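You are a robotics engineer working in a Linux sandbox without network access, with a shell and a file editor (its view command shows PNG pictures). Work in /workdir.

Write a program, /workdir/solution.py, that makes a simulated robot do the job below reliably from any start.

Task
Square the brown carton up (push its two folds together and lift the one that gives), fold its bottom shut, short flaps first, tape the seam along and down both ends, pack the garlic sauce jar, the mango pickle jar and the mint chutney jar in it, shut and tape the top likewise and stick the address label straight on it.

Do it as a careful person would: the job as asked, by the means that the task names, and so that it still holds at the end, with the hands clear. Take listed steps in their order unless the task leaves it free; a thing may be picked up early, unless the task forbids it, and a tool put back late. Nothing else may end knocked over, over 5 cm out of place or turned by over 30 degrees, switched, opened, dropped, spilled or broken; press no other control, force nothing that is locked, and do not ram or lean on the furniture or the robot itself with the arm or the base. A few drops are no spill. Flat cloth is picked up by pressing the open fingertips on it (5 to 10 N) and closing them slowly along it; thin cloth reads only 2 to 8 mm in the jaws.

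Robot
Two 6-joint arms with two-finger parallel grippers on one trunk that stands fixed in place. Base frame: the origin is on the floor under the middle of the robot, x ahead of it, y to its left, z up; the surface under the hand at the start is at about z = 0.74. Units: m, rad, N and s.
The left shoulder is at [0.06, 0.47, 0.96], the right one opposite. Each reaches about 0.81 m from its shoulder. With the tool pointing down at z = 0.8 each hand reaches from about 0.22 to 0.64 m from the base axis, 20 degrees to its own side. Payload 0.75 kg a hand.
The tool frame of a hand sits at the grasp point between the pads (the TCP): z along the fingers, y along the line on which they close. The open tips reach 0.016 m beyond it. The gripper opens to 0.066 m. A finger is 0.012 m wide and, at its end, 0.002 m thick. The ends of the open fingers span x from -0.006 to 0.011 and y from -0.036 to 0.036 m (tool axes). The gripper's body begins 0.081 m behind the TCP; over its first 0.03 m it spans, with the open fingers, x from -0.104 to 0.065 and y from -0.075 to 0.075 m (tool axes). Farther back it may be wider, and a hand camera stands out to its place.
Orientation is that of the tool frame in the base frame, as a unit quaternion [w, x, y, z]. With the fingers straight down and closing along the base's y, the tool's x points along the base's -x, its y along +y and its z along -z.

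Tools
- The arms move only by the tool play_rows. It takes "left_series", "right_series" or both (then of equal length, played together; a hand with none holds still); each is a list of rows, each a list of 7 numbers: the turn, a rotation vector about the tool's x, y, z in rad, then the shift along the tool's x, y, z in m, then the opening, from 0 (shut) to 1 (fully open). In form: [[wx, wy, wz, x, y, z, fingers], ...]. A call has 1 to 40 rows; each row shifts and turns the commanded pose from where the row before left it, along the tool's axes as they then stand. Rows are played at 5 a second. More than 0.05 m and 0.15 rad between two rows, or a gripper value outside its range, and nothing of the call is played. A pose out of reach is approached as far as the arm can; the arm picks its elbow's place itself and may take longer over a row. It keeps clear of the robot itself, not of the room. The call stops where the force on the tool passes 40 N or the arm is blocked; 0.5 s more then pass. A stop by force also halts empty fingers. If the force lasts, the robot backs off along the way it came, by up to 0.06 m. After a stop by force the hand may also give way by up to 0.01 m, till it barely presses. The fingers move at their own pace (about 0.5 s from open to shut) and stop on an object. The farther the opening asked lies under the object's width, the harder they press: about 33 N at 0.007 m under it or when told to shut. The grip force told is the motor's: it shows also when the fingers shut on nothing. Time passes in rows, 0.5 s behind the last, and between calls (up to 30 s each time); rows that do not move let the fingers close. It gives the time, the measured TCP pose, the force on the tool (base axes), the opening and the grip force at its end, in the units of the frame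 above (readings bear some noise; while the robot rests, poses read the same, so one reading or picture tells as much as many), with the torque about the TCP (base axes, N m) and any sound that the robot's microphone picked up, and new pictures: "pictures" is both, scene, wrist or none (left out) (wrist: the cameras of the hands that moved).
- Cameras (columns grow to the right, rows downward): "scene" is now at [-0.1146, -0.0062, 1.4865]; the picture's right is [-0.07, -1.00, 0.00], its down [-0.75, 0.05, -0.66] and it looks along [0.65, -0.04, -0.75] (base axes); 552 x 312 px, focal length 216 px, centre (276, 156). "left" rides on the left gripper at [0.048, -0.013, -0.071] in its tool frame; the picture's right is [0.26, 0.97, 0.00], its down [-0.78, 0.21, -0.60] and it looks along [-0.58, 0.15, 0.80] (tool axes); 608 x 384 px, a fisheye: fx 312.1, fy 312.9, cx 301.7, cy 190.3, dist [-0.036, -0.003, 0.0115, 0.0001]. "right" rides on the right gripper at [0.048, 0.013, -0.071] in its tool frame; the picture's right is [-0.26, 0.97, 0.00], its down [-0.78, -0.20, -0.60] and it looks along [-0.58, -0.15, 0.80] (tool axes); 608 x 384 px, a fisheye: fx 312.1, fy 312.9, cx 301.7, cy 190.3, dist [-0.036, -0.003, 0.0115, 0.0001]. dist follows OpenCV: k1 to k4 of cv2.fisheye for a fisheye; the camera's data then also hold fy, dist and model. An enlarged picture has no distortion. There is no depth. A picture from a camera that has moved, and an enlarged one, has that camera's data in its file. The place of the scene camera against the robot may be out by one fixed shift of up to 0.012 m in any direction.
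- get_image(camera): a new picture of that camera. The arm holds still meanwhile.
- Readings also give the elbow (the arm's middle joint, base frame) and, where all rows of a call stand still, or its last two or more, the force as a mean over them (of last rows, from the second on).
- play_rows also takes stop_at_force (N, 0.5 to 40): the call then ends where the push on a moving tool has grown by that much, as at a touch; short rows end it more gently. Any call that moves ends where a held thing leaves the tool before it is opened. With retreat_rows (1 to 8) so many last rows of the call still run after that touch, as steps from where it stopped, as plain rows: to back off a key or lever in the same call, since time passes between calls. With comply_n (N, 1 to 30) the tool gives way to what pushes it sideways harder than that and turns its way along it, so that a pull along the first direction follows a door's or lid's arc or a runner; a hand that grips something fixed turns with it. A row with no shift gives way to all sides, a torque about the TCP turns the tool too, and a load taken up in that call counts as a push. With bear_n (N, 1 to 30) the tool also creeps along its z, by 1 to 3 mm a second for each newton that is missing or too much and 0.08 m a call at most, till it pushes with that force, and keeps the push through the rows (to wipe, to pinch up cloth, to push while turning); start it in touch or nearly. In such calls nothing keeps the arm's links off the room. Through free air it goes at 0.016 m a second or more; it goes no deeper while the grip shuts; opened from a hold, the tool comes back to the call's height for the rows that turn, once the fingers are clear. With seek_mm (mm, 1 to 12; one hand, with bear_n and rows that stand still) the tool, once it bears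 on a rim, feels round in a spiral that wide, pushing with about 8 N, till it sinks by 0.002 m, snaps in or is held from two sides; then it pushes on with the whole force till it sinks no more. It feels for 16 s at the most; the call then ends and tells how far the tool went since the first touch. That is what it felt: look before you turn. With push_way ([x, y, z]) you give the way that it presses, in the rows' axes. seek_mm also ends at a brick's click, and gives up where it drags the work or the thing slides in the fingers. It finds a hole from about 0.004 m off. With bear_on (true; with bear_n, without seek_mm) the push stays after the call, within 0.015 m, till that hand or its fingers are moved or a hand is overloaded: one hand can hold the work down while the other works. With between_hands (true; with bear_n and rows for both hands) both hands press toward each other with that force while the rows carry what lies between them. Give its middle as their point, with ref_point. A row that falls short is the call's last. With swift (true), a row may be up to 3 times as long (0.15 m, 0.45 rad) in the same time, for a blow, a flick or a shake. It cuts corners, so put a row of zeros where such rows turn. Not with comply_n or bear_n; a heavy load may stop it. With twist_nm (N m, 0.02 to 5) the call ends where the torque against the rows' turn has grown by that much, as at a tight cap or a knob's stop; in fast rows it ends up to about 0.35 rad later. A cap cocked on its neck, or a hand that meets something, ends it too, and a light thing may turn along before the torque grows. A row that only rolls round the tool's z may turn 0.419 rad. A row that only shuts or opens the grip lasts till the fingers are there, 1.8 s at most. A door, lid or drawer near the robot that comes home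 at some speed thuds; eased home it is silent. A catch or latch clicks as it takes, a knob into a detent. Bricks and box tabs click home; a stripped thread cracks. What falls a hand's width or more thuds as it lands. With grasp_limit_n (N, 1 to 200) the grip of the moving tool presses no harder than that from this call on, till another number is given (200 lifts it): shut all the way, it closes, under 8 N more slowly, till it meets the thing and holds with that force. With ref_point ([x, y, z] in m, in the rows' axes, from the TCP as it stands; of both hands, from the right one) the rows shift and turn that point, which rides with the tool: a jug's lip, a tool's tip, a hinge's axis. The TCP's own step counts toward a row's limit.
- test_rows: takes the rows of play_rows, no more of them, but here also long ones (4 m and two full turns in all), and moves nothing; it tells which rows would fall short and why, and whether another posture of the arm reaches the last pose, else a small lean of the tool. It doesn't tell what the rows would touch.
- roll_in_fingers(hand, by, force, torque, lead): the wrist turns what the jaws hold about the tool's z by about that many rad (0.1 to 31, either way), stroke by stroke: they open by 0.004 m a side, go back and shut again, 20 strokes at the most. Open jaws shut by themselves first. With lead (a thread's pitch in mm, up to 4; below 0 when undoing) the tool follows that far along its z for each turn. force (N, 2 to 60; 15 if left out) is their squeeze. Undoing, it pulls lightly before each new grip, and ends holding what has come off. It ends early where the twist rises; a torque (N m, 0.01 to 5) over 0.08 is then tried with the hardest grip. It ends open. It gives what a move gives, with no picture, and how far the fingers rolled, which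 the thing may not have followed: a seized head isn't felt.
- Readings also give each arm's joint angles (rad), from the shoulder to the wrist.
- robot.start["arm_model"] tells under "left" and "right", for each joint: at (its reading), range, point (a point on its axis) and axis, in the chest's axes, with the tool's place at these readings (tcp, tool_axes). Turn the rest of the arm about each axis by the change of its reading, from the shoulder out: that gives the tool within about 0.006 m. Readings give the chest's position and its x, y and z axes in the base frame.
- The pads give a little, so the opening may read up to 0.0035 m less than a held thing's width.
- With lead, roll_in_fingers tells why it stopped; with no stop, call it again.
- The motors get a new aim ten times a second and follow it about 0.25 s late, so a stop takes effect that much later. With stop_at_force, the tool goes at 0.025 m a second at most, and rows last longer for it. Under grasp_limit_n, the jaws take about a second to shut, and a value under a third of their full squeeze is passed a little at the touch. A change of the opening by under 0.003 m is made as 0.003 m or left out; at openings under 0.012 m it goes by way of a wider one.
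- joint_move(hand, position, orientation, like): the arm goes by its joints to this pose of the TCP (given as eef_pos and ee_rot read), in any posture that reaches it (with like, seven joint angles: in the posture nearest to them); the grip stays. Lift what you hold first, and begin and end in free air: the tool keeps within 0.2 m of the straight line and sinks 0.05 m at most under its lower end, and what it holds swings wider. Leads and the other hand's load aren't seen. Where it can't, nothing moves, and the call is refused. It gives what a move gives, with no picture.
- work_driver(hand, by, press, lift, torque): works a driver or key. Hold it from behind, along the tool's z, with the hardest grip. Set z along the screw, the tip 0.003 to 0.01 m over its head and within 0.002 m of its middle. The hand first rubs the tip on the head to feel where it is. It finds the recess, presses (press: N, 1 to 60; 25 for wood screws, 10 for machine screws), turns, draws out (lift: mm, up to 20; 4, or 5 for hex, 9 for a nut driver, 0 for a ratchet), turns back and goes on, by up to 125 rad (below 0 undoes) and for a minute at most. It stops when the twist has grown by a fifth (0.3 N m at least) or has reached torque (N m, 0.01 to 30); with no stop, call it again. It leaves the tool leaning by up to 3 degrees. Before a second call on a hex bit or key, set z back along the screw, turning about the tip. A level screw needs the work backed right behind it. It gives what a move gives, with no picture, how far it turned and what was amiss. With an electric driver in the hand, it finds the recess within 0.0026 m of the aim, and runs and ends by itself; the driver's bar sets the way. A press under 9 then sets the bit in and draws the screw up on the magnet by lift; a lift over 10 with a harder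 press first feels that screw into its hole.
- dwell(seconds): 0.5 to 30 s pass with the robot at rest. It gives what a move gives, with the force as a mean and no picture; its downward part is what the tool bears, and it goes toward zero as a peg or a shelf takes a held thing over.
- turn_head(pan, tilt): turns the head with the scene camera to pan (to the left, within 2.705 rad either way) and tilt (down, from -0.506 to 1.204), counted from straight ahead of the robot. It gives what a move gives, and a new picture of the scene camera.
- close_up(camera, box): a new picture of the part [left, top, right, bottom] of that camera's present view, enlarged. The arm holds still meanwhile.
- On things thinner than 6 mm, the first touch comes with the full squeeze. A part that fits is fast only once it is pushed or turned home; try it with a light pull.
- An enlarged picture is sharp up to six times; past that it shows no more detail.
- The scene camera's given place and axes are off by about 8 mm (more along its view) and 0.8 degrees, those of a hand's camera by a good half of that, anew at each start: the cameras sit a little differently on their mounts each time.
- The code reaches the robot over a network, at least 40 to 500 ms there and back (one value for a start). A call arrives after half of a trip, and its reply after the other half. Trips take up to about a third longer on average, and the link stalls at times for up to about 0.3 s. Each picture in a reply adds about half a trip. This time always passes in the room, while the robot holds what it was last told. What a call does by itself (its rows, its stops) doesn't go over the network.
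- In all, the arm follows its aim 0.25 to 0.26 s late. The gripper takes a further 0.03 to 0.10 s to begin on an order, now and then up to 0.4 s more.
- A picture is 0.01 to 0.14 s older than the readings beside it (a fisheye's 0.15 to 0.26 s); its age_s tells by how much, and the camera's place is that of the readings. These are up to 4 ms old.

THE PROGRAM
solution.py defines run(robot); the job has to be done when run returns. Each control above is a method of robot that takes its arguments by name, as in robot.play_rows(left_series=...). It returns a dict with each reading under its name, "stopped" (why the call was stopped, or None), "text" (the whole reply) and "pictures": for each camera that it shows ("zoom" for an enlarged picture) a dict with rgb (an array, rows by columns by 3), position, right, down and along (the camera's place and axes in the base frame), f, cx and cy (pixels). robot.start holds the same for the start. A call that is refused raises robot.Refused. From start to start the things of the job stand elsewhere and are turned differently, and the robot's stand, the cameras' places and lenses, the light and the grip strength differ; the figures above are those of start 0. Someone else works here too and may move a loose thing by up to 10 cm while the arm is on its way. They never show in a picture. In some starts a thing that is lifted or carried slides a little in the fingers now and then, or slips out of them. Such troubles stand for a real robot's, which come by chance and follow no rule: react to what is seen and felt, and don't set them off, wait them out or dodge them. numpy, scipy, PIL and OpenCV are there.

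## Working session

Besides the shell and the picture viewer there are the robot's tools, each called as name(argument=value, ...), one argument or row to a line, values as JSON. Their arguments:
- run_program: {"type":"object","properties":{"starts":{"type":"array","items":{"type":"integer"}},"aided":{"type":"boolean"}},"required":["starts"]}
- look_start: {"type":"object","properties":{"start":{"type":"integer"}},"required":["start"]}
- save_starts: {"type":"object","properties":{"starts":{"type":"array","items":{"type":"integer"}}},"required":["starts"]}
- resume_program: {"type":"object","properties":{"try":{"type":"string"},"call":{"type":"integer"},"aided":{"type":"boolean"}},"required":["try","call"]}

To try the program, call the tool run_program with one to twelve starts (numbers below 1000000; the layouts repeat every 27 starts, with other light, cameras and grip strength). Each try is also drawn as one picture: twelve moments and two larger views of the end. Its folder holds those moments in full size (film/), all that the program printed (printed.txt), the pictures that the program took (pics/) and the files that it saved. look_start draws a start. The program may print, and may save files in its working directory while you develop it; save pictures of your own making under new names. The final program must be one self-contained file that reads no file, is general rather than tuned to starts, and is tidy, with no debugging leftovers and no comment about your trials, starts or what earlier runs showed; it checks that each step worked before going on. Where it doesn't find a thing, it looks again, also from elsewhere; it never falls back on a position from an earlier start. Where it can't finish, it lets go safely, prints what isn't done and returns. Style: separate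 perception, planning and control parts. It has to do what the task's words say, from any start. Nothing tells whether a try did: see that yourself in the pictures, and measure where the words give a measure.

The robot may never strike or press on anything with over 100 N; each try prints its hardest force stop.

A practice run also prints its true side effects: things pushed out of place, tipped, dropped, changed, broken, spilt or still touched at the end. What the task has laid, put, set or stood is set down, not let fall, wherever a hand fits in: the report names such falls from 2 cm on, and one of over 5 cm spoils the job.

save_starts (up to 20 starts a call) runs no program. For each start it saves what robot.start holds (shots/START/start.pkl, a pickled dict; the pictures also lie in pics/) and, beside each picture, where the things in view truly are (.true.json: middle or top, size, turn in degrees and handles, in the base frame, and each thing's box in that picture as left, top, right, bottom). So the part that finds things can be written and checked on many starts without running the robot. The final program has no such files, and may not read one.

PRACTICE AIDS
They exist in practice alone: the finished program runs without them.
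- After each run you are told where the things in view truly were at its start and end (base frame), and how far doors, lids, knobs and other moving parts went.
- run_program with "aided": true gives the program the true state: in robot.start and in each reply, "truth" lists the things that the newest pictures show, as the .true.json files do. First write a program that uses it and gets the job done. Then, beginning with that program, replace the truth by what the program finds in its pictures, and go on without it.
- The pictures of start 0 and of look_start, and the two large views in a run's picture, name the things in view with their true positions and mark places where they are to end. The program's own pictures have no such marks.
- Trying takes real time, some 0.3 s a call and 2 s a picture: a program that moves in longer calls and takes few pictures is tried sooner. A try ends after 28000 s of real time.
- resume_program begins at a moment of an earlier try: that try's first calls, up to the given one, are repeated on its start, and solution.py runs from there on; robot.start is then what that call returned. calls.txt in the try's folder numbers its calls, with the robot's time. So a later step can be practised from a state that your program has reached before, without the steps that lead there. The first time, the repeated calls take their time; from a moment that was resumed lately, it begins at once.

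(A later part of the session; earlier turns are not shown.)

```bash
cd /workdir; cat src/g_job.py
```

```text
from b_control import *
from f_table import *

# ======================================================================
# Control: moving about the table
# ======================================================================

class Worker:
    """Moves the hands about the table without touching what is known to be on it."""

    def __init__(self, robot):
        self.arms = Arms(robot)
        self.eyes = Eyes(robot, self.arms)
        self.table = Table(self.eyes)

    def balls(self, hand, q=None, opening=0.0):
        arm = self.arms.arm[hand]
        return arm_balls(hand, arm.aim if q is None else q, max(opening, self.arms.gap(hand) / JAW), arm.load)

    def routes(self, goals, grips):
        """Free routes to these joint angles for one arm after the other, in the order given."""
        blocks = self.table.all_blocks() + [TABLE_TOP]
        where, routes = {h: self.arms.arm[h].aim for h in HANDS}, {}
        for h, goal in goals:
            other = self.balls(OTHER[h], where[OTHER[h]], grips[OTHER[h]])

            def gap(q):
                balls = self.balls(h, q, grips[h])
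                return min(room_gap(balls, blocks), own_gap(h, balls), ball_gap(balls, other))

            routes[h], where[h] = find_route(where[h], goal, gap), goal
        return routes

    def go(self, left=None, right=None, grips=None):
        """Bring the arms to these joint angles by free ways, together where that is safe. Fingers that hold something stay shut."""
        goals = [(h, q) for h, q in zip(HANDS, (left, right)) if q is not None]
        grips = {h: arm.opening if arm.holds else (grips or {}).get(h, arm.opening) for h, arm in self.arms.arm.items()}
        try:
            routes = self.routes(goals, grips)
        except Trouble:
            routes = self.routes(goals[::-1], grips)
        swept = [np.vstack([self.balls(h, q, grips[h]) for a, b in zip([self.arms.arm[h].aim] + r, r) for q in between(a, b, 0.2)])
                 for h, r in routes.items()]
        for turn in [routes] if len(routes) == 2 and ball_gap(*swept) > 0.02 else [{h: r} for h, r in routes.items()]:
            self.arms.swing(**turn, grips=grips)

    def away(self, hand):
        return np.abs(self.arms.arm[hand].aim - postures(hand, HOME[hand])[0]).max() > 0.1

    def home(self, *hands):
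        goals = {h: postures(h, HOME[h])[0] for h in hands or HANDS if self.away(h)}
        self.go(**goals)
        for hand in () if hands else goals:
            self.arms.realign(hand)

    def start(self, *ways, exact=True):
        """Bring the hands to where these ways begin."""
        self.go(**{way.hand: way.path[0] for way in ways}, grips={way.hand: way.grips[0] for way in ways})
        for way in ways if exact else ():
            self.arms.settle(way.hand, within=0.002, tries=3)

    def lead(self, ways, first, last=None, speed=0.06):
        """Lead the hands through a stretch of their ways."""
        self.arms.trace(**{way.hand: way.poses[first:last] for way in ways}, speed=speed, grips={way.hand: way.grips[first:last] for way in ways})

    def press(self, hand, T, force):
        """Touch down at a pose and bear on it."""
        self.arms.trace(**{hand: [T] + self.arms.bearing(hand, [T], -force * Z)}, speed=0.045)

    def approach(self, name, plan, find, hover):
        """Bring a hand along its way to a thing, up to the pose hover(way). It looks again as it goes, since things get moved."""
        way = best_way(plan(), "the " + name)
        for _ in range(5):
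            self.start(way)
            hand, moved = way.hand, find(way.hand)
            old, way = way, best_way(plan(), "the " + name, way)
            if moved < 0.02 and way.begins_like(old):
                self.arms.move(**{hand: hover(way)}, speed=0.12)
                self.arms.settle(hand)
                if find(hand) < 0.007:
                    return way
                self.arms.move(**{hand: way.poses[0]}, speed=0.12)
                way = best_way(plan(), "the " + name, way)
        raise Trouble(f"the {name} does not stay where it is seen")

    def meet_carton(self, plan, exact=True):
        """Bring the hands to the start of the first ways that a plan gives. If the carton is moved meanwhile, plan again."""
        table = self.table
        for _ in range(3):
            before, ways = table.carton, plan()
            self.start(*ways[:2], exact=exact)
            if table.carton_is_still():
                return ways
            self.home()
            table.find_carton()
            if alike(before.K, table.carton.K):
                self.start(*ways[:2], exact=exact)
                return ways
        raise Trouble("the carton does not stay where it is seen")

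    def withdraw(self, *hands):
        """Draw hands back and up from wherever they are, together."""
        arms, ways = self.arms, {}
        arms.rest(*hands)
        for hand in hands:
            if arms.arm[hand].holds in (None, "carton"):
                arms.release(hand, min(arms.gap(hand) / JAW + 0.3, 1.0))
            T, q = arms.aim(hand), arms.arm[hand].aim
            for back, up in ((0.02 if arms.arm[hand].holds else 0.05, 0.08), (0.02, 0.1), (0.05, 0.05), (0.0, 0.06), (0.03, 0.02)):
                poses = [T] + [shifted(T, -back * T[:3, 2] + rise * Z) for rise in (0.005, up)]
                path = joint_path(hand, q, [blend(a, b, t) for a, b in zip(poses, poses[1:]) for t in np.linspace(0.1, 1, 10)], 0.01, 0.3)
                if path and hand not in ways:
                    ways[hand] = poses[1:]
        if ways:
            arms.trace(**ways, speed=0.08)


class Roller:
    """Leads the tape gun's roller over the carton. It feels where the card truly is, and hears the tape come off the roll."""

    # Where else to push when no tape sticks, across and along the way: the gun may have slid in the fingers.
    TRIES = ((0, 0.005), (0, 0.01), (0, -0.006), (0.011, 0.003), (-0.011, 0.003), (0.022, 0.003), (-0.022, 0.003))

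    def __init__(self, arms, lid, grip):
        self.arms, self.lid, self.grip = arms, lid, grip
        self.spot, self.gap = apply(np.linalg.inv(grip), ROLLER), arms.gap("right")
        self.aside = 0.0035 + 0.024 * apart(grip, GUN_GRIP)[1]  # The gun's head gives way sideways, the more the slacker the grip is.
        self.deeper, self.slope, self.misses, self.depths = 0.0, 0.0, 0, []
        arms.heard = []

    def torn(self):
        return "snap" in self.arms.heard

    def lead(self, keys, speed=0.05):
        """Lead the roller through the air."""
        self.deeper = self.slope = 0.0
        self.arms.trace(right=[shifted(T, self.aside * self.lid.T[:3, 1]) for T in self.lid.stroke(self.grip, keys)[0]], speed=speed)

    def at(self, key, across=0.0, along=0.0):
        """The hand's pose with the roller on the card near a key of the way, and the push there."""
        (T,), (push,), side = *self.lid.stroke(self.grip, [key]), self.lid.T[:3, 1]
        forward = (along + self.slope * self.deeper) * np.cross(side, unit(push))
        return shifted(T, (self.aside + across) * side + forward + self.deeper * unit(push)), push

    def hop(self, *places):
        """Lift the roller off the card and pass over these places."""
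        self.arms.trace(right=[shifted(T, -0.012 * unit(push)) for T, push in places], speed=0.05)

    def push(self, key, feel, times=1.0, shift=(0.0, 0.0)):
        """Roll to a key and push there so many times as hard as it says. Gives whether tape was heard to stick.

        The gun prises the jaws apart when it is pushed as hard as they can hold."""
        arms, rips = self.arms, self.arms.heard.count("rip")
        for _ in range(3):
            goal, push = self.at(key, *shift)
            arms.trace(right=arms.bearing("right", [goal], push * times, self.spot), speed=0.04)
            off, prised = arms.spot("right", self.spot) - apply(goal, self.spot), arms.gap("right") - self.gap
            beyond = off @ unit(push)
            if prised > 0.0025 or abs(self.deeper) > 0.03 or np.linalg.norm(off) > 0.02 + abs(beyond):
                raise Trouble("the gun's roller does not run as it should")
            self.depths.append(self.deeper + beyond)
            if not feel or -0.002 < beyond < (0.002 if prised < 0.001 else 1.0):
                break
            self.deeper += np.clip(beyond, -0.006, 0.008)
        return arms.heard.count("rip") > rips

    def stick(self, key, feel):
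        """Stick one length of tape down. Gives whether it was heard to."""
        if self.push(key, feel):
            return True
        tries = [(across, along - 0.005 * (not feel)) for across, along in self.TRIES]
        for last, shift in zip([(0, 0)] + tries, tries):
            self.hop(self.at(key, *last), self.at(key, *shift))
            if self.push(key, feel, 1.2, shift):
                self.aside += shift[0]
                return True
        self.hop(self.at(key, *tries[-1]), self.at(key))
        return False

    def lay(self, keys, to_edge=False):
        """Lay a length of tape at each key, rolling from one to the next. Gives how many have stuck.

        At the last key before an edge the roller could run over it, so it does not feel for the card there."""
        count = 0
        for key in keys:
            stuck = self.stick(key, not (to_edge and key is keys[-1]))
            count, self.misses = count + stuck, 0 if stuck else self.misses + 1
            if self.misses > 2:
                raise Trouble("the tape does not stick")
        return count

    def climb(self, keys):
        """Lay tape up the first wall. Gives how many lengths have stuck.

        The gun turns a little in the fingers as it is pushed. Its roller then seems to press into the wall, and is lower
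        than it is read to be; so it is, too, when the arm is raised for a carton that stands on its flaps."""
        self.slope, rise = 0.75, 0.06 * (self.lid.T[2, 3] - TABLE - 2 * HALF[2])
        return self.lay([(x, z + rise, *rest) for x, z, *rest in keys], to_edge=True)

    def stamp(self, keys):
        """Lay tape down the last wall, hopping from key to key. Gives how many lengths have stuck.

        How far the gun has turned shows in how high the roller has seemed to run over the top, and how deep in this wall."""
        count, last, rise = 0, None, np.clip(0.0025 - 1.1 * np.median(self.depths[-3:]), 0, 0.012)
        for x, z, *rest in keys:
            key = (x, z + rise + (0.7 * self.depths[-1] if last else 0), *rest)
            if last:
                self.hop(self.at(last), self.at(key))
            count, last = count + self.lay([key]), key
        return count


# ======================================================================
# Control: the job
# ======================================================================

class Job(Worker):
    """The steps of the job. Each goes by what is seen, so it can be taken again after trouble."""

    def __init__(self, robot):
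        super().__init__(robot)
        self.gun_place = self.gun_grip = self.jar_slant = self.label_flip = None
        self.below_fold, self.chance = 0.001, np.random.default_rng(1)
        self.mishaps = (Trouble, robot.Refused, ValueError, IndexError, np.linalg.LinAlgError)

    def steps(self):
        return [("looking the table over", self.look_round), ("squaring the carton up", self.square_up),
                ("folding the bottom shut", self.fold), ("taping the bottom", self.tape),
                ("turning the carton over", self.turn_over), ("packing the jars", self.pack),
                ("folding the top shut", self.fold), ("taping the top", lambda: self.tape(last=True)),
                ("sticking the label on", self.stick_label)]

    def run(self):
        steps = self.steps()
        for i, (name, step) in enumerate(steps):
            if not self.attempt(name, step):
                self.give_up()
                return print("Not done: " + ", ".join(name for name, _ in steps[i:]))
        print("The carton is packed, taped and labelled.")

    def attempt(self, name, step, tries=7):
        for turn in range(tries):
            try:
                if turn:
                    self.recover()
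                step()
                return True
            except self.mishaps as trouble:
                print(f"Trouble in {name}: {trouble}")
        return False

    def let_go(self):
        """Get clear, and put down what the hands hold where it came from."""
        if any(map(self.away, HANDS)):
            self.withdraw(*filter(self.away, HANDS))
        for hand, name in zip(HANDS, self.arms.held()):
            if name in self.table.jars:
                self.home(OTHER[hand])
                self.stand_jar(hand, self.table.jars[name], self.jar_slant)
            elif name == "tape gun":
                self.lay_gun(self.table.gun)
        self.home()

    def recover(self):
        self.let_go()
        if self.table.carton is not None:
            self.table.find_all()

    def give_up(self):
        for step in (self.let_go, self.return_gun, self.let_go):
            try:
                step()
            except self.mishaps as trouble:
                print(f"Trouble in letting go: {trouble}")

    # ---- looking round

    def look_round(self):
        """Find the things, and from views of the flat carton learn where the cameras and hands truly are."""
        arms, eyes, table = self.arms, self.eyes, self.table
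        self.home()
        eyes.open()
        table.survey()
        calibration = eyes.calibration
        calibration.seen_carton = table.carton
        calibration.add("scene", None, table.view_of_carton())
        for hand in HANDS:
            arms.set_zero(hand, np.zeros(6))
            for _ in range(3):
                for q in plan_views(hand, calibration.mount(hand), table.carton.middle(), table.all_blocks(), self.balls(OTHER[hand]), self.chance):
                    self.go(**{hand: q})
                    arms.dwell(0.5)
                    calibration.add(hand, eyes.joints(hand), eyes.look(hand))
                if calibration.count(hand) >= 6:
                    break
            self.home(hand)
        calibration.drop_strays()
        table.survey()
        if not alike(table.carton.K, calibration.carton().K, 0.4) or min(map(calibration.count, HANDS)) < 5:
            raise Trouble("the views of the carton do not agree")
        for hand in HANDS:
            arms.set_zero(hand, calibration.zero(hand))
        self.gun_place = table.gun

    # ---- moving the carton

    def bring(self, station):
        """See that the carton is where a kind of work can be done on it."""
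        table, least = self.table, 0.75 * station.enough
        for _ in range(4):
            here = station.merit(table.carton, table.blocks(), table.edge)
            if here > least:
                return
            goal, merit = station.place(table.carton, table.blocks(), table.edge)
            if here > 0 >= merit:
                return
< truncated lines 317-381 >
...ome()
            table.find_carton(0.06)
        raise Trouble("the carton does not stay square")

    def touch_folds(self, tube, square):
        """Feel for the table beside both folds. Then hold the right fingertip just under its fold and slide the carton against it."""
        arms = self.arms
        arms.move(*tube.beside(0.02))
        for depth in (0.005, 0.009, 0.013):
            arms.move(*tube.beside(-depth), speed=0.04)
            if min(arms.miss(h)[2] for h in HANDS) > 0.0025:
                break
        left, right = (arms.spot(h, tube.TIPS[h])[2] - TABLE for h in HANDS)
        fold = HINGE_LONG * X + tube.right_fold(square) + (right - (self.below_fold if square < 25 else 0.008)) * Z
        arms.move(tube.left([-0.012, 0, left - 0.002]), tube.right([HINGE_LONG + HINGE_SHORT + 0.012, 0, fold[2] + 0.012]), speed=0.1)
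        arms.move(right=tube.right(fold + 0.01 * X), speed=0.03)
        arms.settle("right", along=Z, within=0.0008, tries=8)
        arms.rest("right")
        arms.move(left=tube.left([0.017, 0, left - 0.002]), speed=0.03)
        arms.rest("left")
        tube.align(*(arms.spot(h, tube.TIPS[h]) for h in HANDS), square)

    def lift_fold(self, tube):
        """Push the folds together and lift the right one till the carton gives. Gives the angle and the squeeze that it took, or None.

        A fingertip that is too high slips over the fold, and one that is too low lifts the carton as a stiff plate."""
        arms = self.arms

        def span():
            return np.linalg.norm(np.subtract(*(arms.spot(h, tube.TIPS[h]) for h in HANDS)))

        flat = span()
        for square, squeeze in tube.LIFT:
            arms.move(right=tube.hands(square, 0, squeeze)[1], speed=0.03)
            if flat - span() > tube.span(FLAT) - tube.span(square) + 0.013:
                self.below_fold = min(self.below_fold + 0.001, 0.004)
                return None
            if square > 18 and flat - span() > 0.007:
                return square, squeeze
        self.below_fold = max(self.below_fold - 0.0012, -0.002)
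        arms.move(right=tube.hands(3, 0, 0.0)[1], speed=0.05)
        return None

    def bend(self, tube, reached):
        """Bend the walls well past square, since they spring back, and ease them off."""
        arms, last = self.arms, np.array([reached[0], 0, reached[1], 0, 0])
        for key in [key for key in tube.BEND if key[0] > reached[0] + 5] + list(tube.EASE):
            arms.follow(*zip(*(tube.hands(*k) for k in np.linspace(last, key, 6)[1:])))
            last = key
            if key == tube.BEND[-1]:
                arms.dwell(2)
        for hands, speed in zip(tube.leave(), (0.04, 0.15)):
            arms.move(*hands, speed=speed)

    # ---- folding

    def fold(self):
        """Fold the upper flaps, the short ones first. The long ones are left ajar over them."""
        table = self.table
        for _ in range(7):
            upper = table.carton.upper if table.carton.stands() else OPEN
            shorts, longs = (upper[LEFT], upper[RIGHT]), (upper[FAR], upper[NEAR])
            if min(longs) > 39 and min(shorts) > 55:
                return
            if min(shorts) < 30:
                self.bring(FOLDING)
                self.fold_shorts()
            elif min(shorts) < 55 or min(longs) < 12 or max(longs) < 27:
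                self.bring(FOLDING)
                self.hook_longs()
            else:
                self.fold_longs()
            self.home()
            table.find_carton()
        raise Trouble("the flaps do not stay down")

    def fold_shorts(self):
        table = self.table
        ways = self.meet_carton(lambda: plan_shorts(table.carton, table.blocks()))
        table.expect(table.carton.but(upper=(0, 55, 0, 55)), table.carton)
        self.lead(ways, 1)

    def hook_longs(self):
        """Hold the short flaps down and tip the far flap over them, from both ends. Then crease both long flaps, so that they keep them down."""
        arms, table, over = self.arms, self.table, 2 + Lid.ROLLS
        left, right, near = self.meet_carton(lambda: plan_hooks(table.carton, table.blocks()))
        table.expect(table.carton.but(upper=(38, 85, table.carton.upper[NEAR], 85)), table.carton)
        self.lead((left, right), 1, 2)
        arms.trace(*(arms.bearing(way.hand, way.poses[2:over], -10.0 * Z) for way in (left, right)), speed=0.04,
                   grips={way.hand: way.grips[2:over] for way in (left, right)})
        self.lead([right], over, over + 2, 0.04)
        arms.grasp("right", "carton", 0.0012, 0.006)
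        self.lead([left], over)
        self.start(near)
        self.lead([near], 1, 2)
        arms.grasp("left", "carton", 0.0012, 0.006)
        table.expect(table.carton.folded(NEAR, 35), table.carton)
        arms.trace(near.poses[2:-2], right.poses[over + 2:-2], speed=0.05)
        for way in (near, right):
            arms.release(way.hand, way.grips[-2])
        self.lead((near, right), -2)

    def fold_longs(self):
        table = self.table
        if merit_of(lambda: plan_longs(table.carton, table.blocks())) < 0.05:
            self.bring(FOLDING)
        ways = self.meet_carton(lambda: plan_longs(table.carton, table.blocks()))
        table.expect(table.carton.but(upper=AJAR), table.carton)
        self.lead(ways, 1, 4, 0.05)
        if max(np.linalg.norm(self.arms.miss(h)) for h in HANDS) > 0.018:
            self.arms.trace(*(way.poses[2::-1] for way in ways), speed=0.05)
            self.home()
            table.find_carton()
            self.bring(FOLDING)
            return self.hook_longs()
        self.lead(ways, 4, -1, 0.05)
        self.lead(ways, -1)

    # ---- jars

    def take_jar(self, hand, name, slant):
        arms, table = self.arms, self.table
        way = self.approach(name, lambda: plan_jar(hand, table.jars[name], slant, table.all_blocks(but=table.jars), table.jar_posts(but=[name])),
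                            lambda hand: table.find_jar(name, hand), lambda way: shifted(way.poses[1], 0.035 * Z))
        arms.move(**{hand: way.poses[1]}, speed=0.06)
        arms.grasp(hand, name, 0.034, 0.047, held_balls(jar_grip(slant), JAR_BALLS))
        self.jar_slant = slant
        arms.move(**{hand: way.poses[0]}, speed=0.1)

    def set_jar(self, way, foot):
        """Set the jar down on this spot and leave it. Gives whether it is seen to stand there."""
        arms, hand, name = self.arms, way.hand, self.arms.arm[way.hand].holds
        self.go(**{hand: way.path[0]})
        arms.trace(**{hand: way.poses[1:-1] + [shifted(way.poses[-1], 0.05 * Z)]}, speed=0.12)
        arms.settle(hand)
        arms.lower(hand, shifted(way.poses[-1], -0.002 * Z))
        arms.release(hand, way.grips[0])
        self.table.note_jar(name, foot)
        arms.move(**{hand: shifted(way.poses[-1], 0.035 * Z)}, speed=0.08)
        stands = self.table.jar_stands(foot, hand)
        arms.trace(**{hand: way.poses[-2::-1]}, speed=0.12)
        return stands

    def stand_jar(self, hand, foot, slant):
        table = self.table
        self.set_jar(best_way(plan_jar(hand, foot, slant, table.all_blocks(but=table.jars), table.jar_posts()), "stand a jar down"), foot)

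    def pack(self):
        """Put the jars in with the right hand. Those that are too far for it, the left hand stands nearer first."""
        table = self.table
        while table.jars:
            self.bring(PACKING)
            name = min(table.jars, key=lambda n: np.linalg.norm(table.jars[n] - SHOULDER["right"]))
            slant = plan_packing(table.carton, table.blocks(), len(table.packed))[0].note[0]
            others = table.all_blocks(but=table.jars)
            if merit_of(lambda: plan_jar("right", table.jars[name], slant, others, table.jar_posts(but=[name]))[:1]) < 0.35:
                relay = plan_relay(table.spots(), slant, table.all_blocks(but=[name, "board"]))
                self.take_jar("left", name, 20)
                self.stand_jar("left", relay, 20)
                self.home()
            self.take_jar("right", name, slant)
            way, = self.meet_carton(lambda: plan_packing(table.carton, table.blocks(), len(table.packed), slant))
            if not self.set_jar(way, way.note[1]):
                raise Trouble(f"the {name} is in the carton, but is not seen to stand")
            self.home()
            table.find_carton()

    # ---- taping

    def find_gun(self, hand):
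        """Find the gun again. If someone has moved it, the place that it belongs in has moved with it."""
        old, moved = self.table.gun, self.table.find_gun(hand)
        if moved > 0.02:
            new, place = self.table.gun, self.gun_place
            self.gun_place = pose(place[:3, 3] + new[:3, 3] - old[:3, 3], new[:3, :3] @ old[:3, :3].T @ place[:3, :3])
        return moved

    def take_gun(self):
        arms, table = self.arms, self.table
        way = self.approach("tape gun", lambda: plan_gun(table.gun, GUN_GRIP, table.all_blocks(but=["tape gun"])),
                            self.find_gun, lambda way: way.poses[1])
        arms.move(right=way.poses[2], speed=0.05)
        arms.grasp("right", "tape gun", 0.019, 0.025, held_balls(GUN_GRIP, GUN_BALLS))
        felt = np.linalg.inv(table.gun) @ arms.pose("right")
        self.gun_grip = pose([felt[0, 3], GUN_GRIP[1, 3], felt[2, 3]], GUN_GRIP[:3, :3])
        arms.arm["right"].burden = (GUN_WEIGHT, apply(np.linalg.inv(self.gun_grip), [0.02, 0, 0]))
        arms.trace(right=way.poses[1::-1], speed=0.1)

    def lay_gun(self, place):
        arms, table = self.arms, self.table
        way = best_way(plan_gun(place, self.gun_grip, table.all_blocks()), "the tape gun's place")
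        self.go(right=way.path[0])
        arms.move(right=way.poses[1], speed=0.1)
        arms.arm["right"].burden = None
        arms.lower("right", way.poses[2])
        arms.release("right", way.grips[0])
        table.gun = place
        arms.trace(right=way.poses[1::-1], speed=0.1)
        table.find_gun("right")

    def move_gun_aside(self):
        """Make room by laying the gun farther off for the time being. False if it is there already."""
        place = plan_gun_aside(self.gun_place, self.table.blocks(but=["tape gun"]))
        if self.table.gun[1, 3] < place[1, 3] + 0.025:
            return False
        self.take_gun()
        self.lay_gun(place)
        self.home()
        self.table.find_carton()
        return True

    def return_gun(self):
        """Lay the gun where it belongs, if it is not there."""
        if self.gun_place is not None and not any(self.arms.held()) and not alike(self.table.gun, self.gun_place, 2.5):
            self.take_gun()
            self.lay_gun(self.gun_place)
            self.home()

    def hold_lid(self, way):
        self.start(way)
        self.press("left", way.poses[1], 20.0)

    def leave_lid(self, way):
        self.arms.trace(left=way.poses[::-1], speed=0.06)
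        self.home("left")

    def show_gun(self):
        """Hold the gun over the carton and see how it lies in the hand, since it droops when it is lifted. Gives the grip."""
        table = self.table
        self.meet_carton(lambda: plan_stroke(table.carton, self.gun_grip, table.blocks()), exact=False)
        return table.find_grip(self.gun_grip)

    def lay_strip(self):
        """Lay one strip from the right wall over the seam to the left wall. Gives how many lengths it reaches down both; 2 at most if it tore."""
        arms, table = self.arms, self.table
        grip = self.show_gun()
        _, holder, steadier = plan_taping(table.carton, grip, table.blocks())
        lid = Lid(table.carton)
        roller = Roller(arms, lid, grip)
        roller.lead(lid.COME[:1], 0.15)
        table.expect(table.carton.but(upper=SHUT), table.carton)
        self.hold_lid(holder)
        roller.lead(lid.COME[1:], 0.08)
        arms.settle("right", 0.01 * lid.T[:3, 0], within=0.002)
        right = roller.climb(lid.UP)
        roller.lead(lid.ROUND)
        roller.lay(lid.TOP[:lid.TACKS])
        self.leave_lid(holder)
        roller.lay(lid.TOP[lid.TACKS:], to_edge=True)
        self.hold_lid(steadier)
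        roller.lead(lid.OVER)
        arms.settle("right", 0.008 * Z, within=0.002)
        reach = min(right, roller.stamp(lid.DOWN), 3 - roller.torn())
        roller.lead(lid.LEAVE, 0.08)
        self.leave_lid(steadier)
        return reach

    def tape(self, last=False):
        """Tape the seam and down both ends. Where a strip has not stuck all along, another is laid over it."""
        table, reach = self.table, 0
        for needed in (3, 3, 2):
            self.bring(TAPING)
            self.take_gun()
            reach = max(reach, self.lay_strip())
            self.lay_gun(self.gun_place if last else table.gun)
            self.home()
            table.find_carton()
            if table.seam_is_taped() and reach >= needed:
                break
        else:
            raise Trouble("the tape has not stuck all along")
        table.expect(table.carton.but(upper=SHUT))
        if last:
            self.return_gun()

    # ---- label

    def peel_label(self):
        arms, table = self.arms, self.table
        way = self.approach("label", lambda: plan_peel(table.label, table.all_blocks(but=["label"])), table.find_label, lambda way: way.poses[1])
        arms.move(left=way.poses[2], speed=0.04)
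        arms.grasp("left", "label", 0.0, 0.006, np.array([[0, 0, z, 0.035] for z in (0.03, 0.07)]))
        for T in way.poses[3:]:
            arms.move(left=T, speed=0.03)
        self.label_flip = way.note[1]
        if table.label_at(table.label, 0.01, 0) is not None:
            arms.release("left", way.grips[0])
            raise Trouble("the label has not come off")

    def stick_label(self):
        """Lay the label on one long flap with the left hand, and press it on with the right."""
        arms, table = self.arms, self.table
        if arms.arm["left"].holds != "label":
            self.peel_label()
        presses = []

        def plan():
            lay, *presses[:] = plan_label(table.carton, self.label_flip, table.blocks())
            return [lay]

        lay, = self.meet_carton(plan)
        press = presses[0]
        arms.move(left=lay.poses[1])
        arms.settle("left")
        arms.arm["left"].hold(None)
        arms.trace(left=lay.poses[2:5], speed=0.04)
        self.start(press)
        self.press("right", press.poses[1], 8.0)
        arms.trace(right=press.poses[2:4], speed=0.05)
        self.press("right", press.poses[4], 8.0)
        arms.follow(left=[lay.poses[5]] * 3, grips={"left": lay.grips[5]})
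        arms.move(left=lay.poses[6], speed=0.03)
        arms.move(left=lay.poses[7], speed=0.08)
        self.home("left")
        arms.trace(right=press.poses[5:7], speed=0.05)
        self.press("right", press.poses[7], 8.0)
        arms.move(right=press.poses[8], speed=0.06)
        self.home()
        table.confirm_label(lay.note)


def run(robot):
    Job(robot).run()
```

```bash
cd /workdir; sed -n 305,385p src/g_job.py
```

```text
    # ---- moving the carton

    def bring(self, station):
        """See that the carton is where a kind of work can be done on it."""
        table, least = self.table, 0.75 * station.enough
        for _ in range(4):
            here = station.merit(table.carton, table.blocks(), table.edge)
            if here > least:
                return
            goal, merit = station.place(table.carton, table.blocks(), table.edge)
            if here > 0 >= merit:
                return
            if merit < 0.6 * station.enough and self.move_gun_aside():
                continue
            if merit <= 0:
                raise Trouble("there is no place for the carton where the hands can work on it")
            self.carry(goal)
            least = min(0.05, merit / 2)
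        raise Trouble("the carton does not come to its place")

    def carry(self, goal):
        """Bring the carton to a goal: under the fingertips, or by a flap."""
        arms, table = self.arms, self.table
        ways = self.meet_carton(lambda: plan_move(table.carton, goal, table.blocks()), exact=not table.carton.slides())
        if table.carton.slides():
            arms.move(*(shifted(way.poses[1], 0.01 * Z) for way in ways), speed=0.08)
            arms.trace(*(arms.bearing(way.hand, way.poses[1:2], -7.0 * Z) for way in ways), speed=0.045)
            table.expect(goal, table.carton)
            arms.trace(*(arms.bearing(way.hand, way.poses[2:-1], -7.0 * Z) for way in ways), speed=0.06)
        else:
            way, hand = ways[0], ways[0].hand
            arms.move(**{hand: way.poses[1]}, speed=0.08)
            arms.grasp(hand, "carton", 0.0012, 0.006)
            table.expect(goal.upright(), table.carton)
            arms.trace(**{hand: [shifted(T, 0.004 * Z) for T in way.poses[1:-1]]}, speed=0.12)
            arms.move(**{hand: way.poses[-2]}, speed=0.05)
            arms.release(hand, way.grips[0])
        arms.move(**{way.hand: way.poses[-1] for way in ways}, speed=0.1)
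        self.home()
        table.find_carton()

    def turn_over(self):
        """Lay the carton on its side between both hands, then stand it on its shut end."""
        arms, table = self.arms, self.table
        if table.carton.stands() and min(table.carton.lower) < 45:
            self.bring(TURNING)
            goal = plan_turning(table.carton, table.blocks(), table.edge)
            end = goal.but(K=shifted(goal.K, 0.005 * Z))
            ways = self.meet_carton(lambda: plan_roll(table.carton.path_to(end, -90), table.blocks()))
            pushes = np.array([c.K[:3, 0] * 10.0 * (gap == 0) for c, gap in squeeze_steps(table.carton.path_to(end, -90))])
            table.expect(goal, table.carton)
            arms.trace(*(arms.bearing(way.hand, way.poses, side * pushes)[1:] for way, side in zip(ways, (1, -1))), speed=0.07)
            self.home()
            table.find_carton()
            if table.carton.stands():
                raise Trouble("the carton has not turned")
        self.bring(PACKING)

    # ---- squaring up

    def square_up(self):
        table = self.table
        for _ in range(6):
            if table.carton.square > 76:
                return
            if table.carton.flat():
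                self.bring(SQUARING)
            tube = self.meet_carton(lambda: plan_squaring(table.carton, table.blocks()), exact=False)[0].note
            square = table.carton.square
            table.expect(*tube.outcomes(table.carton))
            self.touch_folds(tube, square)
            reached = self.lift_fold(tube) if square < 25 else (square, 0.0)
            if reached:
                self.bend(tube, reached)
            else:
                self.withdraw(*HANDS)
            self.home()
            table.find_carton(0.06)
        raise Trouble("the carton does not stay square")

    def touch_folds(self, tube, square):
```

```bash
cd /workdir; sed -n 150,345p src/d_plan.py
```

```text
def jar_post(foot):
    return Post(foot, JAR_RADIUS, JAR_HEIGHT)


def held_balls(grip, balls):
    return np.column_stack([apply(np.linalg.inv(grip), balls[:, :3]), balls[:, 3]])


# ======================================================================
# Planning: the hands' ways
# ======================================================================

class Way:
    """A joint path for one hand and how good it is: 1 with room and ease to spare, under 0 if it cannot be taken."""

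    def __init__(self, hand, poses, path, opening, load, merit, note):
        self.hand, self.poses, self.path, self.merit, self.note = hand, poses, path, merit, note
        self.grips = list(np.broadcast_to(opening, len(poses)))
        self.balls = [arm_balls(hand, q, g, load) for q, g in zip(path, self.grips)]

    def begins_like(self, other):
        return np.abs(self.path[0] - other.path[0]).max() < 0.2


def find_ways(hand, choices, opening, blocks, work=None, load=None, tight=None):
    """Ways for (poses, cost, note) choices, the best first.

    For each pose, work holds blocks that only fingers and load may touch, and tight holds blocks that the fingers pass closely."""
    ways = []
    for poses, cost, note in choices:
        for path in joint_paths(hand, poses):
            merit = min(min(ease(q) for q in path) / 0.25, 1.0)
            if merit < 0:
                continue
            way = Way(hand, poses, path, opening, load, merit, note)
            gaps = [room_gap(np.vstack(way.balls), blocks)] + [own_gap(hand, b) for b in way.balls]
            for i, balls in enumerate(way.balls):
                gaps.append(0.01 + room_gap(balls[FINGERS:FINGERS + len(HAND_BALLS)], [TABLE_TOP] + (work[i] if work else [])))
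                gaps.append(3 * room_gap(balls[:FINGERS], tight[i] if tight else []))
            way.merit = min(merit, min(gaps) / 0.03)
            if way.merit > 0:
                way.merit -= cost
                ways.append(way)
    return best_first(ways)


def best_first(ways):
    return sorted(ways, key=lambda w: -w.merit)


def best_way(ways, what, like=None):
    """The best of these ways; one that begins as another way does is favoured."""
    if not ways:
        raise Trouble(f"no hand finds a way to {what}")
    return max(ways, key=lambda way: way.merit + 0.4 * (like is not None and way.begins_like(like)))


def best_pair(choices, most=12):
    """Of pairs of lists of left and right ways, the best two ways that keep the arms apart when they are taken in step."""
    best = None
    for a, b in itertools.chain(*(itertools.product(lefts[:most], rights[:most]) for lefts, rights in choices)):
        merit = min(a.merit, b.merit) + 0.2 * max(a.merit, b.merit)
        if best is None or merit > best[0]:
            gap = min(ball_gap(p, q) for p, q in zip(a.balls, b.balls))
            merit += min(gap / 0.03 - 1, 0)
            if gap > 0 and (best is None or merit > best[0]):
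                best = (merit, a, b)
    if best is None:
        raise Trouble("the hands find no way round the carton")
    return best[1:]


def way_beside(ways, balls):
    """The best of these ways that keeps clear of the other arm's balls."""
    for way in ways:
        way.merit += min(ball_gap(np.vstack(way.balls), balls) / 0.03 - 1, 0)
    ways = [way for way in best_first(ways) if ball_gap(np.vstack(way.balls), balls) > 0.005]
    if not ways:
        raise Trouble("the hands are in each other's way")
    return ways[0]


class Tube:
    """Hand poses for squaring the lying carton up. Its frame lies on the table at the left fold, with x toward the right one."""

    TIPS = {"left": np.array([-0.006, 0, TIP]), "right": np.array([0, -JAW / 2, TIP])}
    # The angle between the walls and the squeeze, as the right fold is lifted till the carton gives.
    LIFT = ((FLAT, 0.007), (3.5, 0.012), (5, 0.018), (6.5, 0.026), (8.7, 0.033), (11, 0.04), (15, 0.046), (20, 0.048), (26, 0.046), (32, 0.04))
    # The angle, the lower wall's rise, the squeeze, the lowest hinge's share of a shift to the right and its lift: past square and back.
    BEND = ((45, 6, 0.014, 0, 0.004), (70, 22, 0.006, 0.25, 0.01), (95, 30, 0.005, 0.6, 0.01), (123, 36, 0.008, 0.9, 0.01),
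            (137, 38, 0.008, 0.9, 0.01))
    EASE = ((125, 30, 0.008, 0.9, 0.01), (110, 15, 0.005, 1, 0.002), (104, 6, 0.003, 1, 0), (98, 4, 0.003, 1, 0), (92, 4, 0.003, 1, 0),
            (88, 3, 0.001, 1, 0), (85, 2, -0.004, 1, 0), (82, 1, -0.012, 1, 0))

    def __init__(self, carton, aside, shift):
        fold = apply(carton.panels()[0][FAR], [-HINGE_LONG / 2, 0, aside])
        self.T, self.shift, self.slack = pose([fold[0], fold[1], TABLE], rot(Z, carton.yaw())), shift, np.zeros(3)

    def left(self, point, slant=12):
        return self.T @ put(self.TIPS["left"], point, axes(lean(X, slant), x=-X))

    def right(self, point, slant=25):
        return self.T @ put(self.TIPS["right"], point, axes(lean(-X, slant), y=-X))

    @staticmethod
    def right_fold(square, rise=0.0):
        """Where the right fold is from the lowest hinge."""
        return HINGE_SHORT * rot(Y, rise - square) @ X + CARD * Z

    def span(self, square):
        """The distance between the folds."""
        return np.linalg.norm(HINGE_LONG * X + self.right_fold(square) - CARD * Z)

    def align(self, left_tip, right_tip, square):
        """Take over where the fingertips are felt to be when they touch the folds."""
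        self.T = pose(left_tip, rot(Z, yaw_of(right_tip - left_tip)))
        self.slack = apply(np.linalg.inv(self.T), right_tip) - HINGE_LONG * X - self.right_fold(square)

    def hands(self, square, rise, squeeze, share=0.0, lift=0.0):
        """The poses of both hands as they squeeze the folds together."""
        hinge = np.array([HINGE_LONG + share * self.shift, 0, lift])
        a, c = hinge - HINGE_LONG * rot(Y, rise) @ X, hinge + self.right_fold(square, rise)
        c = c + (squeeze - self.slack[0]) * unit(a - c) + self.slack[2] * Z
        return self.left(a, max(12, 0.45 * square - 4 if rise else 0, square - rise - 36)), self.right(c, max(25, rise + 19))

    def beside(self, height):
        """The poses of both hands outside the folds of the flat carton."""
        return self.left([-0.012, 0, height + 0.002]), self.right([HINGE_LONG + HINGE_SHORT + 0.012, 0, height])

    def outcomes(self, carton):
        """The states that the carton may be left in."""
        fold = apply(self.T, HINGE_LONG / 2 * X) + carton.K[:3, 2] * ((carton.middle() - self.T[:3, 3]) @ carton.K[:3, 2])
        return [lying_flat(fold + self.T[:3, 0] * (shift + HINGE_SHORT / 2 * np.cos(np.radians(square))), carton.yaw(), square)
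                for square, shift in ((83, self.shift + 0.01), (55, self.shift / 2), (25, 0.01), (FLAT, 0.01))]

    def leave(self):
        left, right = self.hands(*self.EASE[-1])
        u = self.T[:3, 0]
        return [(shifted(left, -0.02 * u + 0.005 * Z), shifted(right, 0.03 * u + 0.03 * Z)),
                (shifted(left, -0.03 * u + 0.16 * Z), shifted(right, 0.06 * u + 0.1 * Z))]


def plan_squaring(carton, blocks):
    """The ways of both hands for squaring the carton up; their note is the tube."""
    pairs = []
    for aside, shift in itertools.product((0.0, -0.018, 0.018, -0.032, 0.032), (0.08, 0.05, 0.11) if carton.flat() else (0.08, 0.05, 0.02, -0.01)):
        tube = Tube(carton, aside, shift)
        keys = [tube.hands(*key) for key in ((11, 0, 0.02),) + tube.BEND + tube.EASE]
        poses = zip(*[tube.beside(0.17), tube.beside(0.004)] + keys + tube.leave())
        cost = 4 * abs(aside) + 3 * abs(shift - 0.08)
        pairs.append([find_ways(hand, [(list(p), cost, tube)], opening, blocks) for hand, p, opening in zip(HANDS, poses, (0.4, 1.0))])
        for way in itertools.chain(*pairs[-1]):  # The squeeze and the friction of a stretched arm add up to a stop by force.
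            way.merit = min(way.merit, (min(q[2] for q in way.path[1:-1]) - STRETCHED) ** 2 * 3)
        if all(ways and ways[0].merit > 0.6 for ways in pairs[-1]):
            break
    return best_pair(pairs)


def plan_sliding(path, blocks):
    """Ways for sliding the flat or the shut carton along under the shut fingertips of both hands."""
    ways, flat = [], path[0].flat()
    for hand, along in zip(HANDS, (-0.14, 0.05) if flat else (-0.08, 0.08)):
        choices = []
        for aside, slant, flip in itertools.product((0.0, -0.085, 0.085) if flat else (0.0,), (8, 16, 26), (1, -1)):
            spots = [apply(c.K, [along, 0, aside if flat else HALF[2] - CARD / 2]) + 0.004 * Z for c in path]
            away = level(spots[-1] - SHOULDER[hand])
            poses = [put([0, 0, TIP], spot, axes(lean(away, slant), x=flip * away)) for spot in spots]
            poses = [shifted(poses[0], 0.06 * Z)] + poses + [shifted(poses[-1], 0.06 * Z)]
            choices.append((poses, 0.01 * (slant - 8) + abs(aside), (aside, slant, flip)))
        ways.append(find_ways(hand, choices, 0.0, blocks))
    return best_pair([ways])


def on_end_wall(carton, side, spot, R, gap):
    normal = side * carton.K[:3, 0]
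    point = apply(carton.K, [side * HALF[0], *spot]) + max(gap - 0.01, 0) * Z
    return put([0, 0, TIP], point + normal * (gap + 0.006 * abs(R[:, 0] @ normal)), R)


def squeeze_steps(path):
    """The carton's state and the fingertips' distance from it as the hands come, carry it and leave."""
    return list(zip([path[0]] * 2 + path + [path[-1]] * 2, [0.03, 0.01] + [0.0] * len(path) + [0.01, 0.03]))


def plan_roll(path, blocks):
    """Ways for rolling the carton between its end walls: open fingertips, square to one wall, turn it, and shut ones are its pivot."""
    steps, spot = squeeze_steps(path), (-0.028, 0.024)
    work = [c.blocks() for c, _ in steps]
    turners, pivots = [], []
    for hand, side in zip(HANDS, (-1, 1)):
        turning, resting = [], []
        for turn, tilt in itertools.product((-30, -15, 0, 15, 30, 150, 165, 180, 195, 210), (-10, 0, 10)):
            R = axes(-side * X, x=Z) @ rot(Z, turn) @ rot(Y, tilt)
            turning.append(([on_end_wall(c, side, spot, c.K[:3, :3] @ R, gap) for c, gap in steps], 0.02 * abs(tilt), (turn, tilt)))
        for tilt, turn, flip in itertools.product((45, 60), (-60, -30, 0, 30, 60), (1, -1)):
```

```bash
cd /workdir; cat src/b_control.py
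```

```text
from a_geometry import *

# ======================================================================
# Control
# ======================================================================

ROW_SHIFT, ROW_TURN, ROWS_PER_CALL = 0.049, 0.147, 40


def read_pose(reading, hand):
    w, x, y, z = reading[hand + "_ee_rot"]
    return pose(reading[hand + "_eef_pos"], Rotation.from_quat([x, y, z, w]).as_matrix())


class Arm:
    """What one arm has been told, where it is meant to be, its joints' zero errors and the state of their friction."""

    def __init__(self, hand):
        self.hand = hand
        self.command = None
        self.aim = None
        self.way = np.zeros(6)
        self.trim = np.zeros(6)
        self.zero = np.zeros(6)
        self.opening = 1.0
        self.hold(None)

    def hold(self, name, load=None, burden=None):
        """Note what the hand holds, the balls that fill it, and its weight with the spot where that acts."""
        self.holds, self.load, self.burden = name, load, burden

    def command_for(self, q):
        """The pose to command so that the joints come to rest at q."""
        self.way = np.clip(self.way + (q - self.aim) / 0.002, -1, 1)
        self.aim = q
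        sag, band = joint_lag(self.hand, q)
        if self.burden:
            weight, spot = self.burden
            sag -= weight * jacobian(self.hand, q, spot)[2] / JOINT_STIFFNESS
        wanted = q - self.zero - sag + self.way * band - self.trim
        return forward(self.hand, np.clip(wanted, JOINT_LOW + 0.005, JOINT_HIGH - 0.005))


class Arms:
    """Moves both arms along joint paths and makes up for their sag and friction."""

    def __init__(self, robot):
        self.robot = robot
        self.reading = robot.start
        self.arm = {h: Arm(h) for h in HANDS}
        self.heard = []
        for h in HANDS:
            self.arm[h].opening = min(1.0, self.gap(h) / JAW)
            self.anchor(h)

    # ---- readings

    def take(self, reply):
        if "left_eef_pos" in reply:
            self.reading = reply
        for sounds in re.findall(r"heard: (.*)", reply["text"]):
            self.heard += sounds.split(", ")
        return reply

    def read_joints(self, hand):
        return np.array(self.reading[hand + "_joint angles"])[[0, 1, 3, 4, 5, 6]]

    def joints(self, hand):
        return self.read_joints(hand) + self.arm[hand].zero

    def pose(self, hand):
        return forward(hand, self.joints(hand))

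    def set_zero(self, hand, zero):
        arm = self.arm[hand]
        arm.aim, arm.zero = arm.aim + zero - arm.zero, zero

    def spot(self, hand, spot):
        return apply(self.pose(hand), spot)

    def aim(self, hand):
        return forward(hand, self.arm[hand].aim)

    def miss(self, hand):
        """From where the tool is meant to be to where it is."""
        return self.pose(hand)[:3, 3] - self.aim(hand)[:3, 3]

    def held(self):
        return [arm.holds for arm in self.arm.values()]

    def gap(self, hand):
        return self.reading[hand + "_finger_gap"]

    # ---- motion

    def send(self, hand, T, q):
        """Send an arm by its joints to a pose and the joint angles that go with it, both as they are read."""
        x, y, z, w = Rotation.from_matrix(T[:3, :3]).as_quat()
        self.take(self.robot.joint_move(hand=hand, position=T[:3, 3].tolist(), orientation=[w, x, y, z], like=np.insert(q, 2, 0.0).tolist()))
        self.arm[hand].command = T

    def anchor(self, hand):
        """Make the arm's commanded pose known again by sending it to where it is."""
        arm = self.arm[hand]
        arm.command = read_pose(self.reading, hand)
        with contextlib.suppress(self.robot.Refused):
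            self.send(hand, arm.command, self.read_joints(hand))
        arm.aim, arm.way = self.joints(hand), np.zeros(6)

    def realign(self, hand):
        """Rows add up, and the robot's own aim drifts from their sum. Tell it anew if a hand in free air is off its aim."""
        arm = self.arm[hand]
        if np.linalg.norm(self.miss(hand)) > 0.0045:
            with contextlib.suppress(self.robot.Refused):
                self.send(hand, arm.command, arm.aim - arm.zero)

    def play(self, paths, **options):
        """Play lists of (joint angles, opening), one for each moving hand."""
        rows, steps_of_rows = {h: [] for h in paths}, []
        for i in range(max(map(len, paths.values()))):
            steps = {h: path[min(i, len(path) - 1)] for h, path in paths.items()}
            goals = {h: self.arm[h].command_for(q) for h, (q, _) in steps.items()}
            spans = [apart(self.arm[h].command, T) for h, T in goals.items()]
            parts = int(max(max(d / ROW_SHIFT, a / ROW_TURN) for d, a in spans)) + 1
            steps_of_rows += [i] * parts
            for h, goal in goals.items():
                arm = self.arm[h]
                arm.opening = float(np.clip(steps[h][1], 0, 1))
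                for k in range(parts):
                    T = blend(arm.command, goal, 1 / (parts - k))
                    D = np.linalg.inv(arm.command) @ T
                    rows[h].append([*rot_log(D[:3, :3]).tolist(), *D[:3, 3].tolist(), arm.opening])
                    arm.command = T
        for i in range(0, len(steps_of_rows), ROWS_PER_CALL):
            series = {h + "_series": r[i:i + ROWS_PER_CALL] for h, r in rows.items()}
            reply = self.take(self.robot.play_rows(**series, **options))
            short = re.search(r"(\w+) hand out of reach.*?row (\d+)", reply["text"])
            if reply["stopped"] or short:
                for h in paths:
                    self.anchor(h)
                row = self._judge_stop(reply["stopped"], paths) if reply["stopped"] else int(short[2])
                step = steps_of_rows[min(i + row, len(steps_of_rows) - 1)]
                rest = {h: path[min(step, len(path) - 1):] for h, path in paths.items()}
                if not reply["stopped"]:
                    rest[short[1]] = self._pass_straight_wrist(short[1], rest[short[1]])
                return self.play(rest, **options)

    def _pass_straight_wrist(self, hand, path):
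        """Rows can stick where the wrist is straight. Go on by the joints till it is bent again, and give the rest of the path."""
        arm, bent = self.arm[hand], [i for i, (q, _) in enumerate(path) if abs(q[4]) > 0.15]
        if abs(arm.aim[4]) > 0.2 or not bent:
            raise Halted("a pose was out of reach")
        q = path[bent[0]][0]
        self.send(hand, arm.command_for(q), q - arm.zero)
        return path[bent[0]:]

    def _judge_stop(self, reason, hands):
        """The row to go on from, if it is only that something has left fingers which were not meant to hold it."""
        row = re.search(r"row (\d+)", reason)
        if not row or "left the tool" not in reason:
            raise Halted(reason.split(";")[0])
        for h in hands:
            if self.arm[h].holds and OTHER[h] + " hand" not in reason:
                lost = self.arm[h].holds
                self.arm[h].hold(None)
                raise Slipped(f"the {lost} has slipped out of the {h} hand")
        return int(row[1])

    def solve(self, hand, poses):
        """The joint path through these poses from the arm's present aim."""
        q, path = self.arm[hand].aim, []
        for T in poses:
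            q = inverse(hand, drawn_in(hand, T), q)
            if not within_limits(q, 0.0):
                raise Trouble(f"the {hand} hand cannot reach {T[:3, 3].round(3)}")
            path.append(q)
        return path

    def bearing(self, hand, poses, forces, spot=(0, 0, TIP)):
        """The poses to lead the soft arm through so that a spot of the tool, stopped at the poses given, presses with these forces."""
        forces = np.broadcast_to(forces, (len(poses), 3))
        return [forward(hand, q + force @ jacobian(hand, q, spot)[:3] / JOINT_STIFFNESS) for q, force in zip(self.solve(hand, poses), forces)]

    def follow(self, left=None, right=None, grips=None, **options):
        """Lead the hands through lists of poses, a row for each; grips holds an opening or a list of them."""
        paths = {}
        for h, poses in zip(HANDS, (left, right)):
            grip = (grips or {}).get(h)
            if poses is None and grip is None:
                continue
            qs = self.solve(h, poses) if poses is not None else [self.arm[h].aim]
            grip = self.arm[h].opening if grip is None else grip
            paths[h] = list(zip(qs, np.broadcast_to(grip, len(qs))))
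        self.play(paths, **options)

    def move(self, left=None, right=None, speed=0.2, grips=None, **options):
        """Move the hands along straight lines, so that they arrive together."""
        goals = {h: [T] for h, T in zip(HANDS, (left, right)) if T is not None}
        self.trace(**goals, speed=speed, grips=grips, **options)

    def trace(self, left=None, right=None, speed=0.2, grips=None, **options):
        """Lead the hands through lists of poses of equal length, on straight lines between them; grips may hold such lists too."""
        ways = {h: [self.aim(h)] + list(poses) for h, poses in zip(HANDS, (left, right)) if poses is not None}
        lines, marks = {h: [] for h in ways}, [0]
        for i in range(len(next(iter(ways.values()))) - 1):
            spans = [apart(w[i], w[i + 1]) for w in ways.values()]
            n = int(max(max(d * 5 / speed, a / 0.13) for d, a in spans)) + 1
            for h, w in ways.items():
                lines[h] += [blend(w[i], w[i + 1], (k + 1) / n) for k in range(n)]
            marks.append(marks[-1] + n)
        grips = {h: g if np.isscalar(g) else np.interp(np.arange(marks[-1]) + 1, marks, [self.arm[h].opening, *g])
                 for h, g in (grips or {}).items()}
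        self.follow(**lines, grips=grips, **options)

    def swing(self, left=None, right=None, grips=None):
        """Move the arms by their joints, through lists of joint angles."""
        paths = {}
        for h, stops in zip(HANDS, (left, right)):
            if stops is None:
                continue
            q, path = self.arm[h].aim, []
            self.arm[h].trim = np.zeros(6)
            for goal in stops:
                samples = [forward(h, q + (goal - q) * t) for t in np.linspace(0, 1, 11)]
                pace = max(max(d / 0.04, a / 0.13) for d, a in map(apart, samples, samples[1:])) * 10
                n = int(max(pace, np.abs(goal - q).max() / 0.2)) + 1
                path += [q + (goal - q) * (i + 1) / n for i in range(n)]
                q = goal
            paths[h] = [(q, (grips or {}).get(h, self.arm[h].opening)) for q in path]
        self.play(paths)
        for h in paths:
            if np.abs(self.joints(h) - self.arm[h].aim).max() > 0.5:
                self.anchor(h)
                raise Halted(f"the {h} wrist has turned the other way")

    def lower(self, hand, T):
        """Lower what a hand holds to a pose. If it has slid in the fingers, it touches down and stops the hand a little before."""
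        try:
            self.move(**{hand: T}, speed=0.04)
        except Halted:
            if apart(self.pose(hand), T)[0] > 0.025:
                raise

    def grip(self, left=None, right=None, **options):
        wanted = {h: g for h, g in zip(HANDS, (left, right)) if g is not None}
        self.play({h: [(self.arm[h].aim, g)] for h, g in wanted.items()}, **options)

    def settle(self, hand, back=0.01 * Z, within=0.0015, along=None, tries=4):
        """Bring a hand in free air to its aim: learn what it misses by, draw back and come again."""
        arm, goal = self.arm[hand], self.aim(hand)
        for _ in range(tries):
            miss = self.miss(hand)
            if (np.linalg.norm(miss) if along is None else abs(miss @ along)) < within:
                return True
            arm.trim += 0.7 * (self.joints(hand) - arm.aim)
            self.follow(**{hand: [shifted(goal, back * k) for k in (1, 0.4, 0)]})
        return False

    def grasp(self, hand, name, least, most, load=None, burden=None):
        """Shut the fingers on a thing whose width lies between these bounds."""
        opening = self.arm[hand].opening
        self.grip(**{hand: 0.0})
        if not least <= self.gap(hand) <= most:
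            self.grip(**{hand: opening})
            raise Trouble(f"the {hand} hand has missed the {name}")
        self.arm[hand].hold(name, load, burden)

    def release(self, hand, opening):
        self.arm[hand].hold(None)
        self.grip(**{hand: opening})

    def dwell(self, seconds):
        self.take(self.robot.dwell(seconds=seconds))

    def rest(self, *hands):
        """Let hands stay where they are, held by their joints' friction and pressing on nothing."""
        for h in hands:
            self.arm[h].aim, self.arm[h].way = self.joints(h), np.zeros(6)
        self.play({h: [(self.arm[h].aim, self.arm[h].opening)] for h in hands})
```

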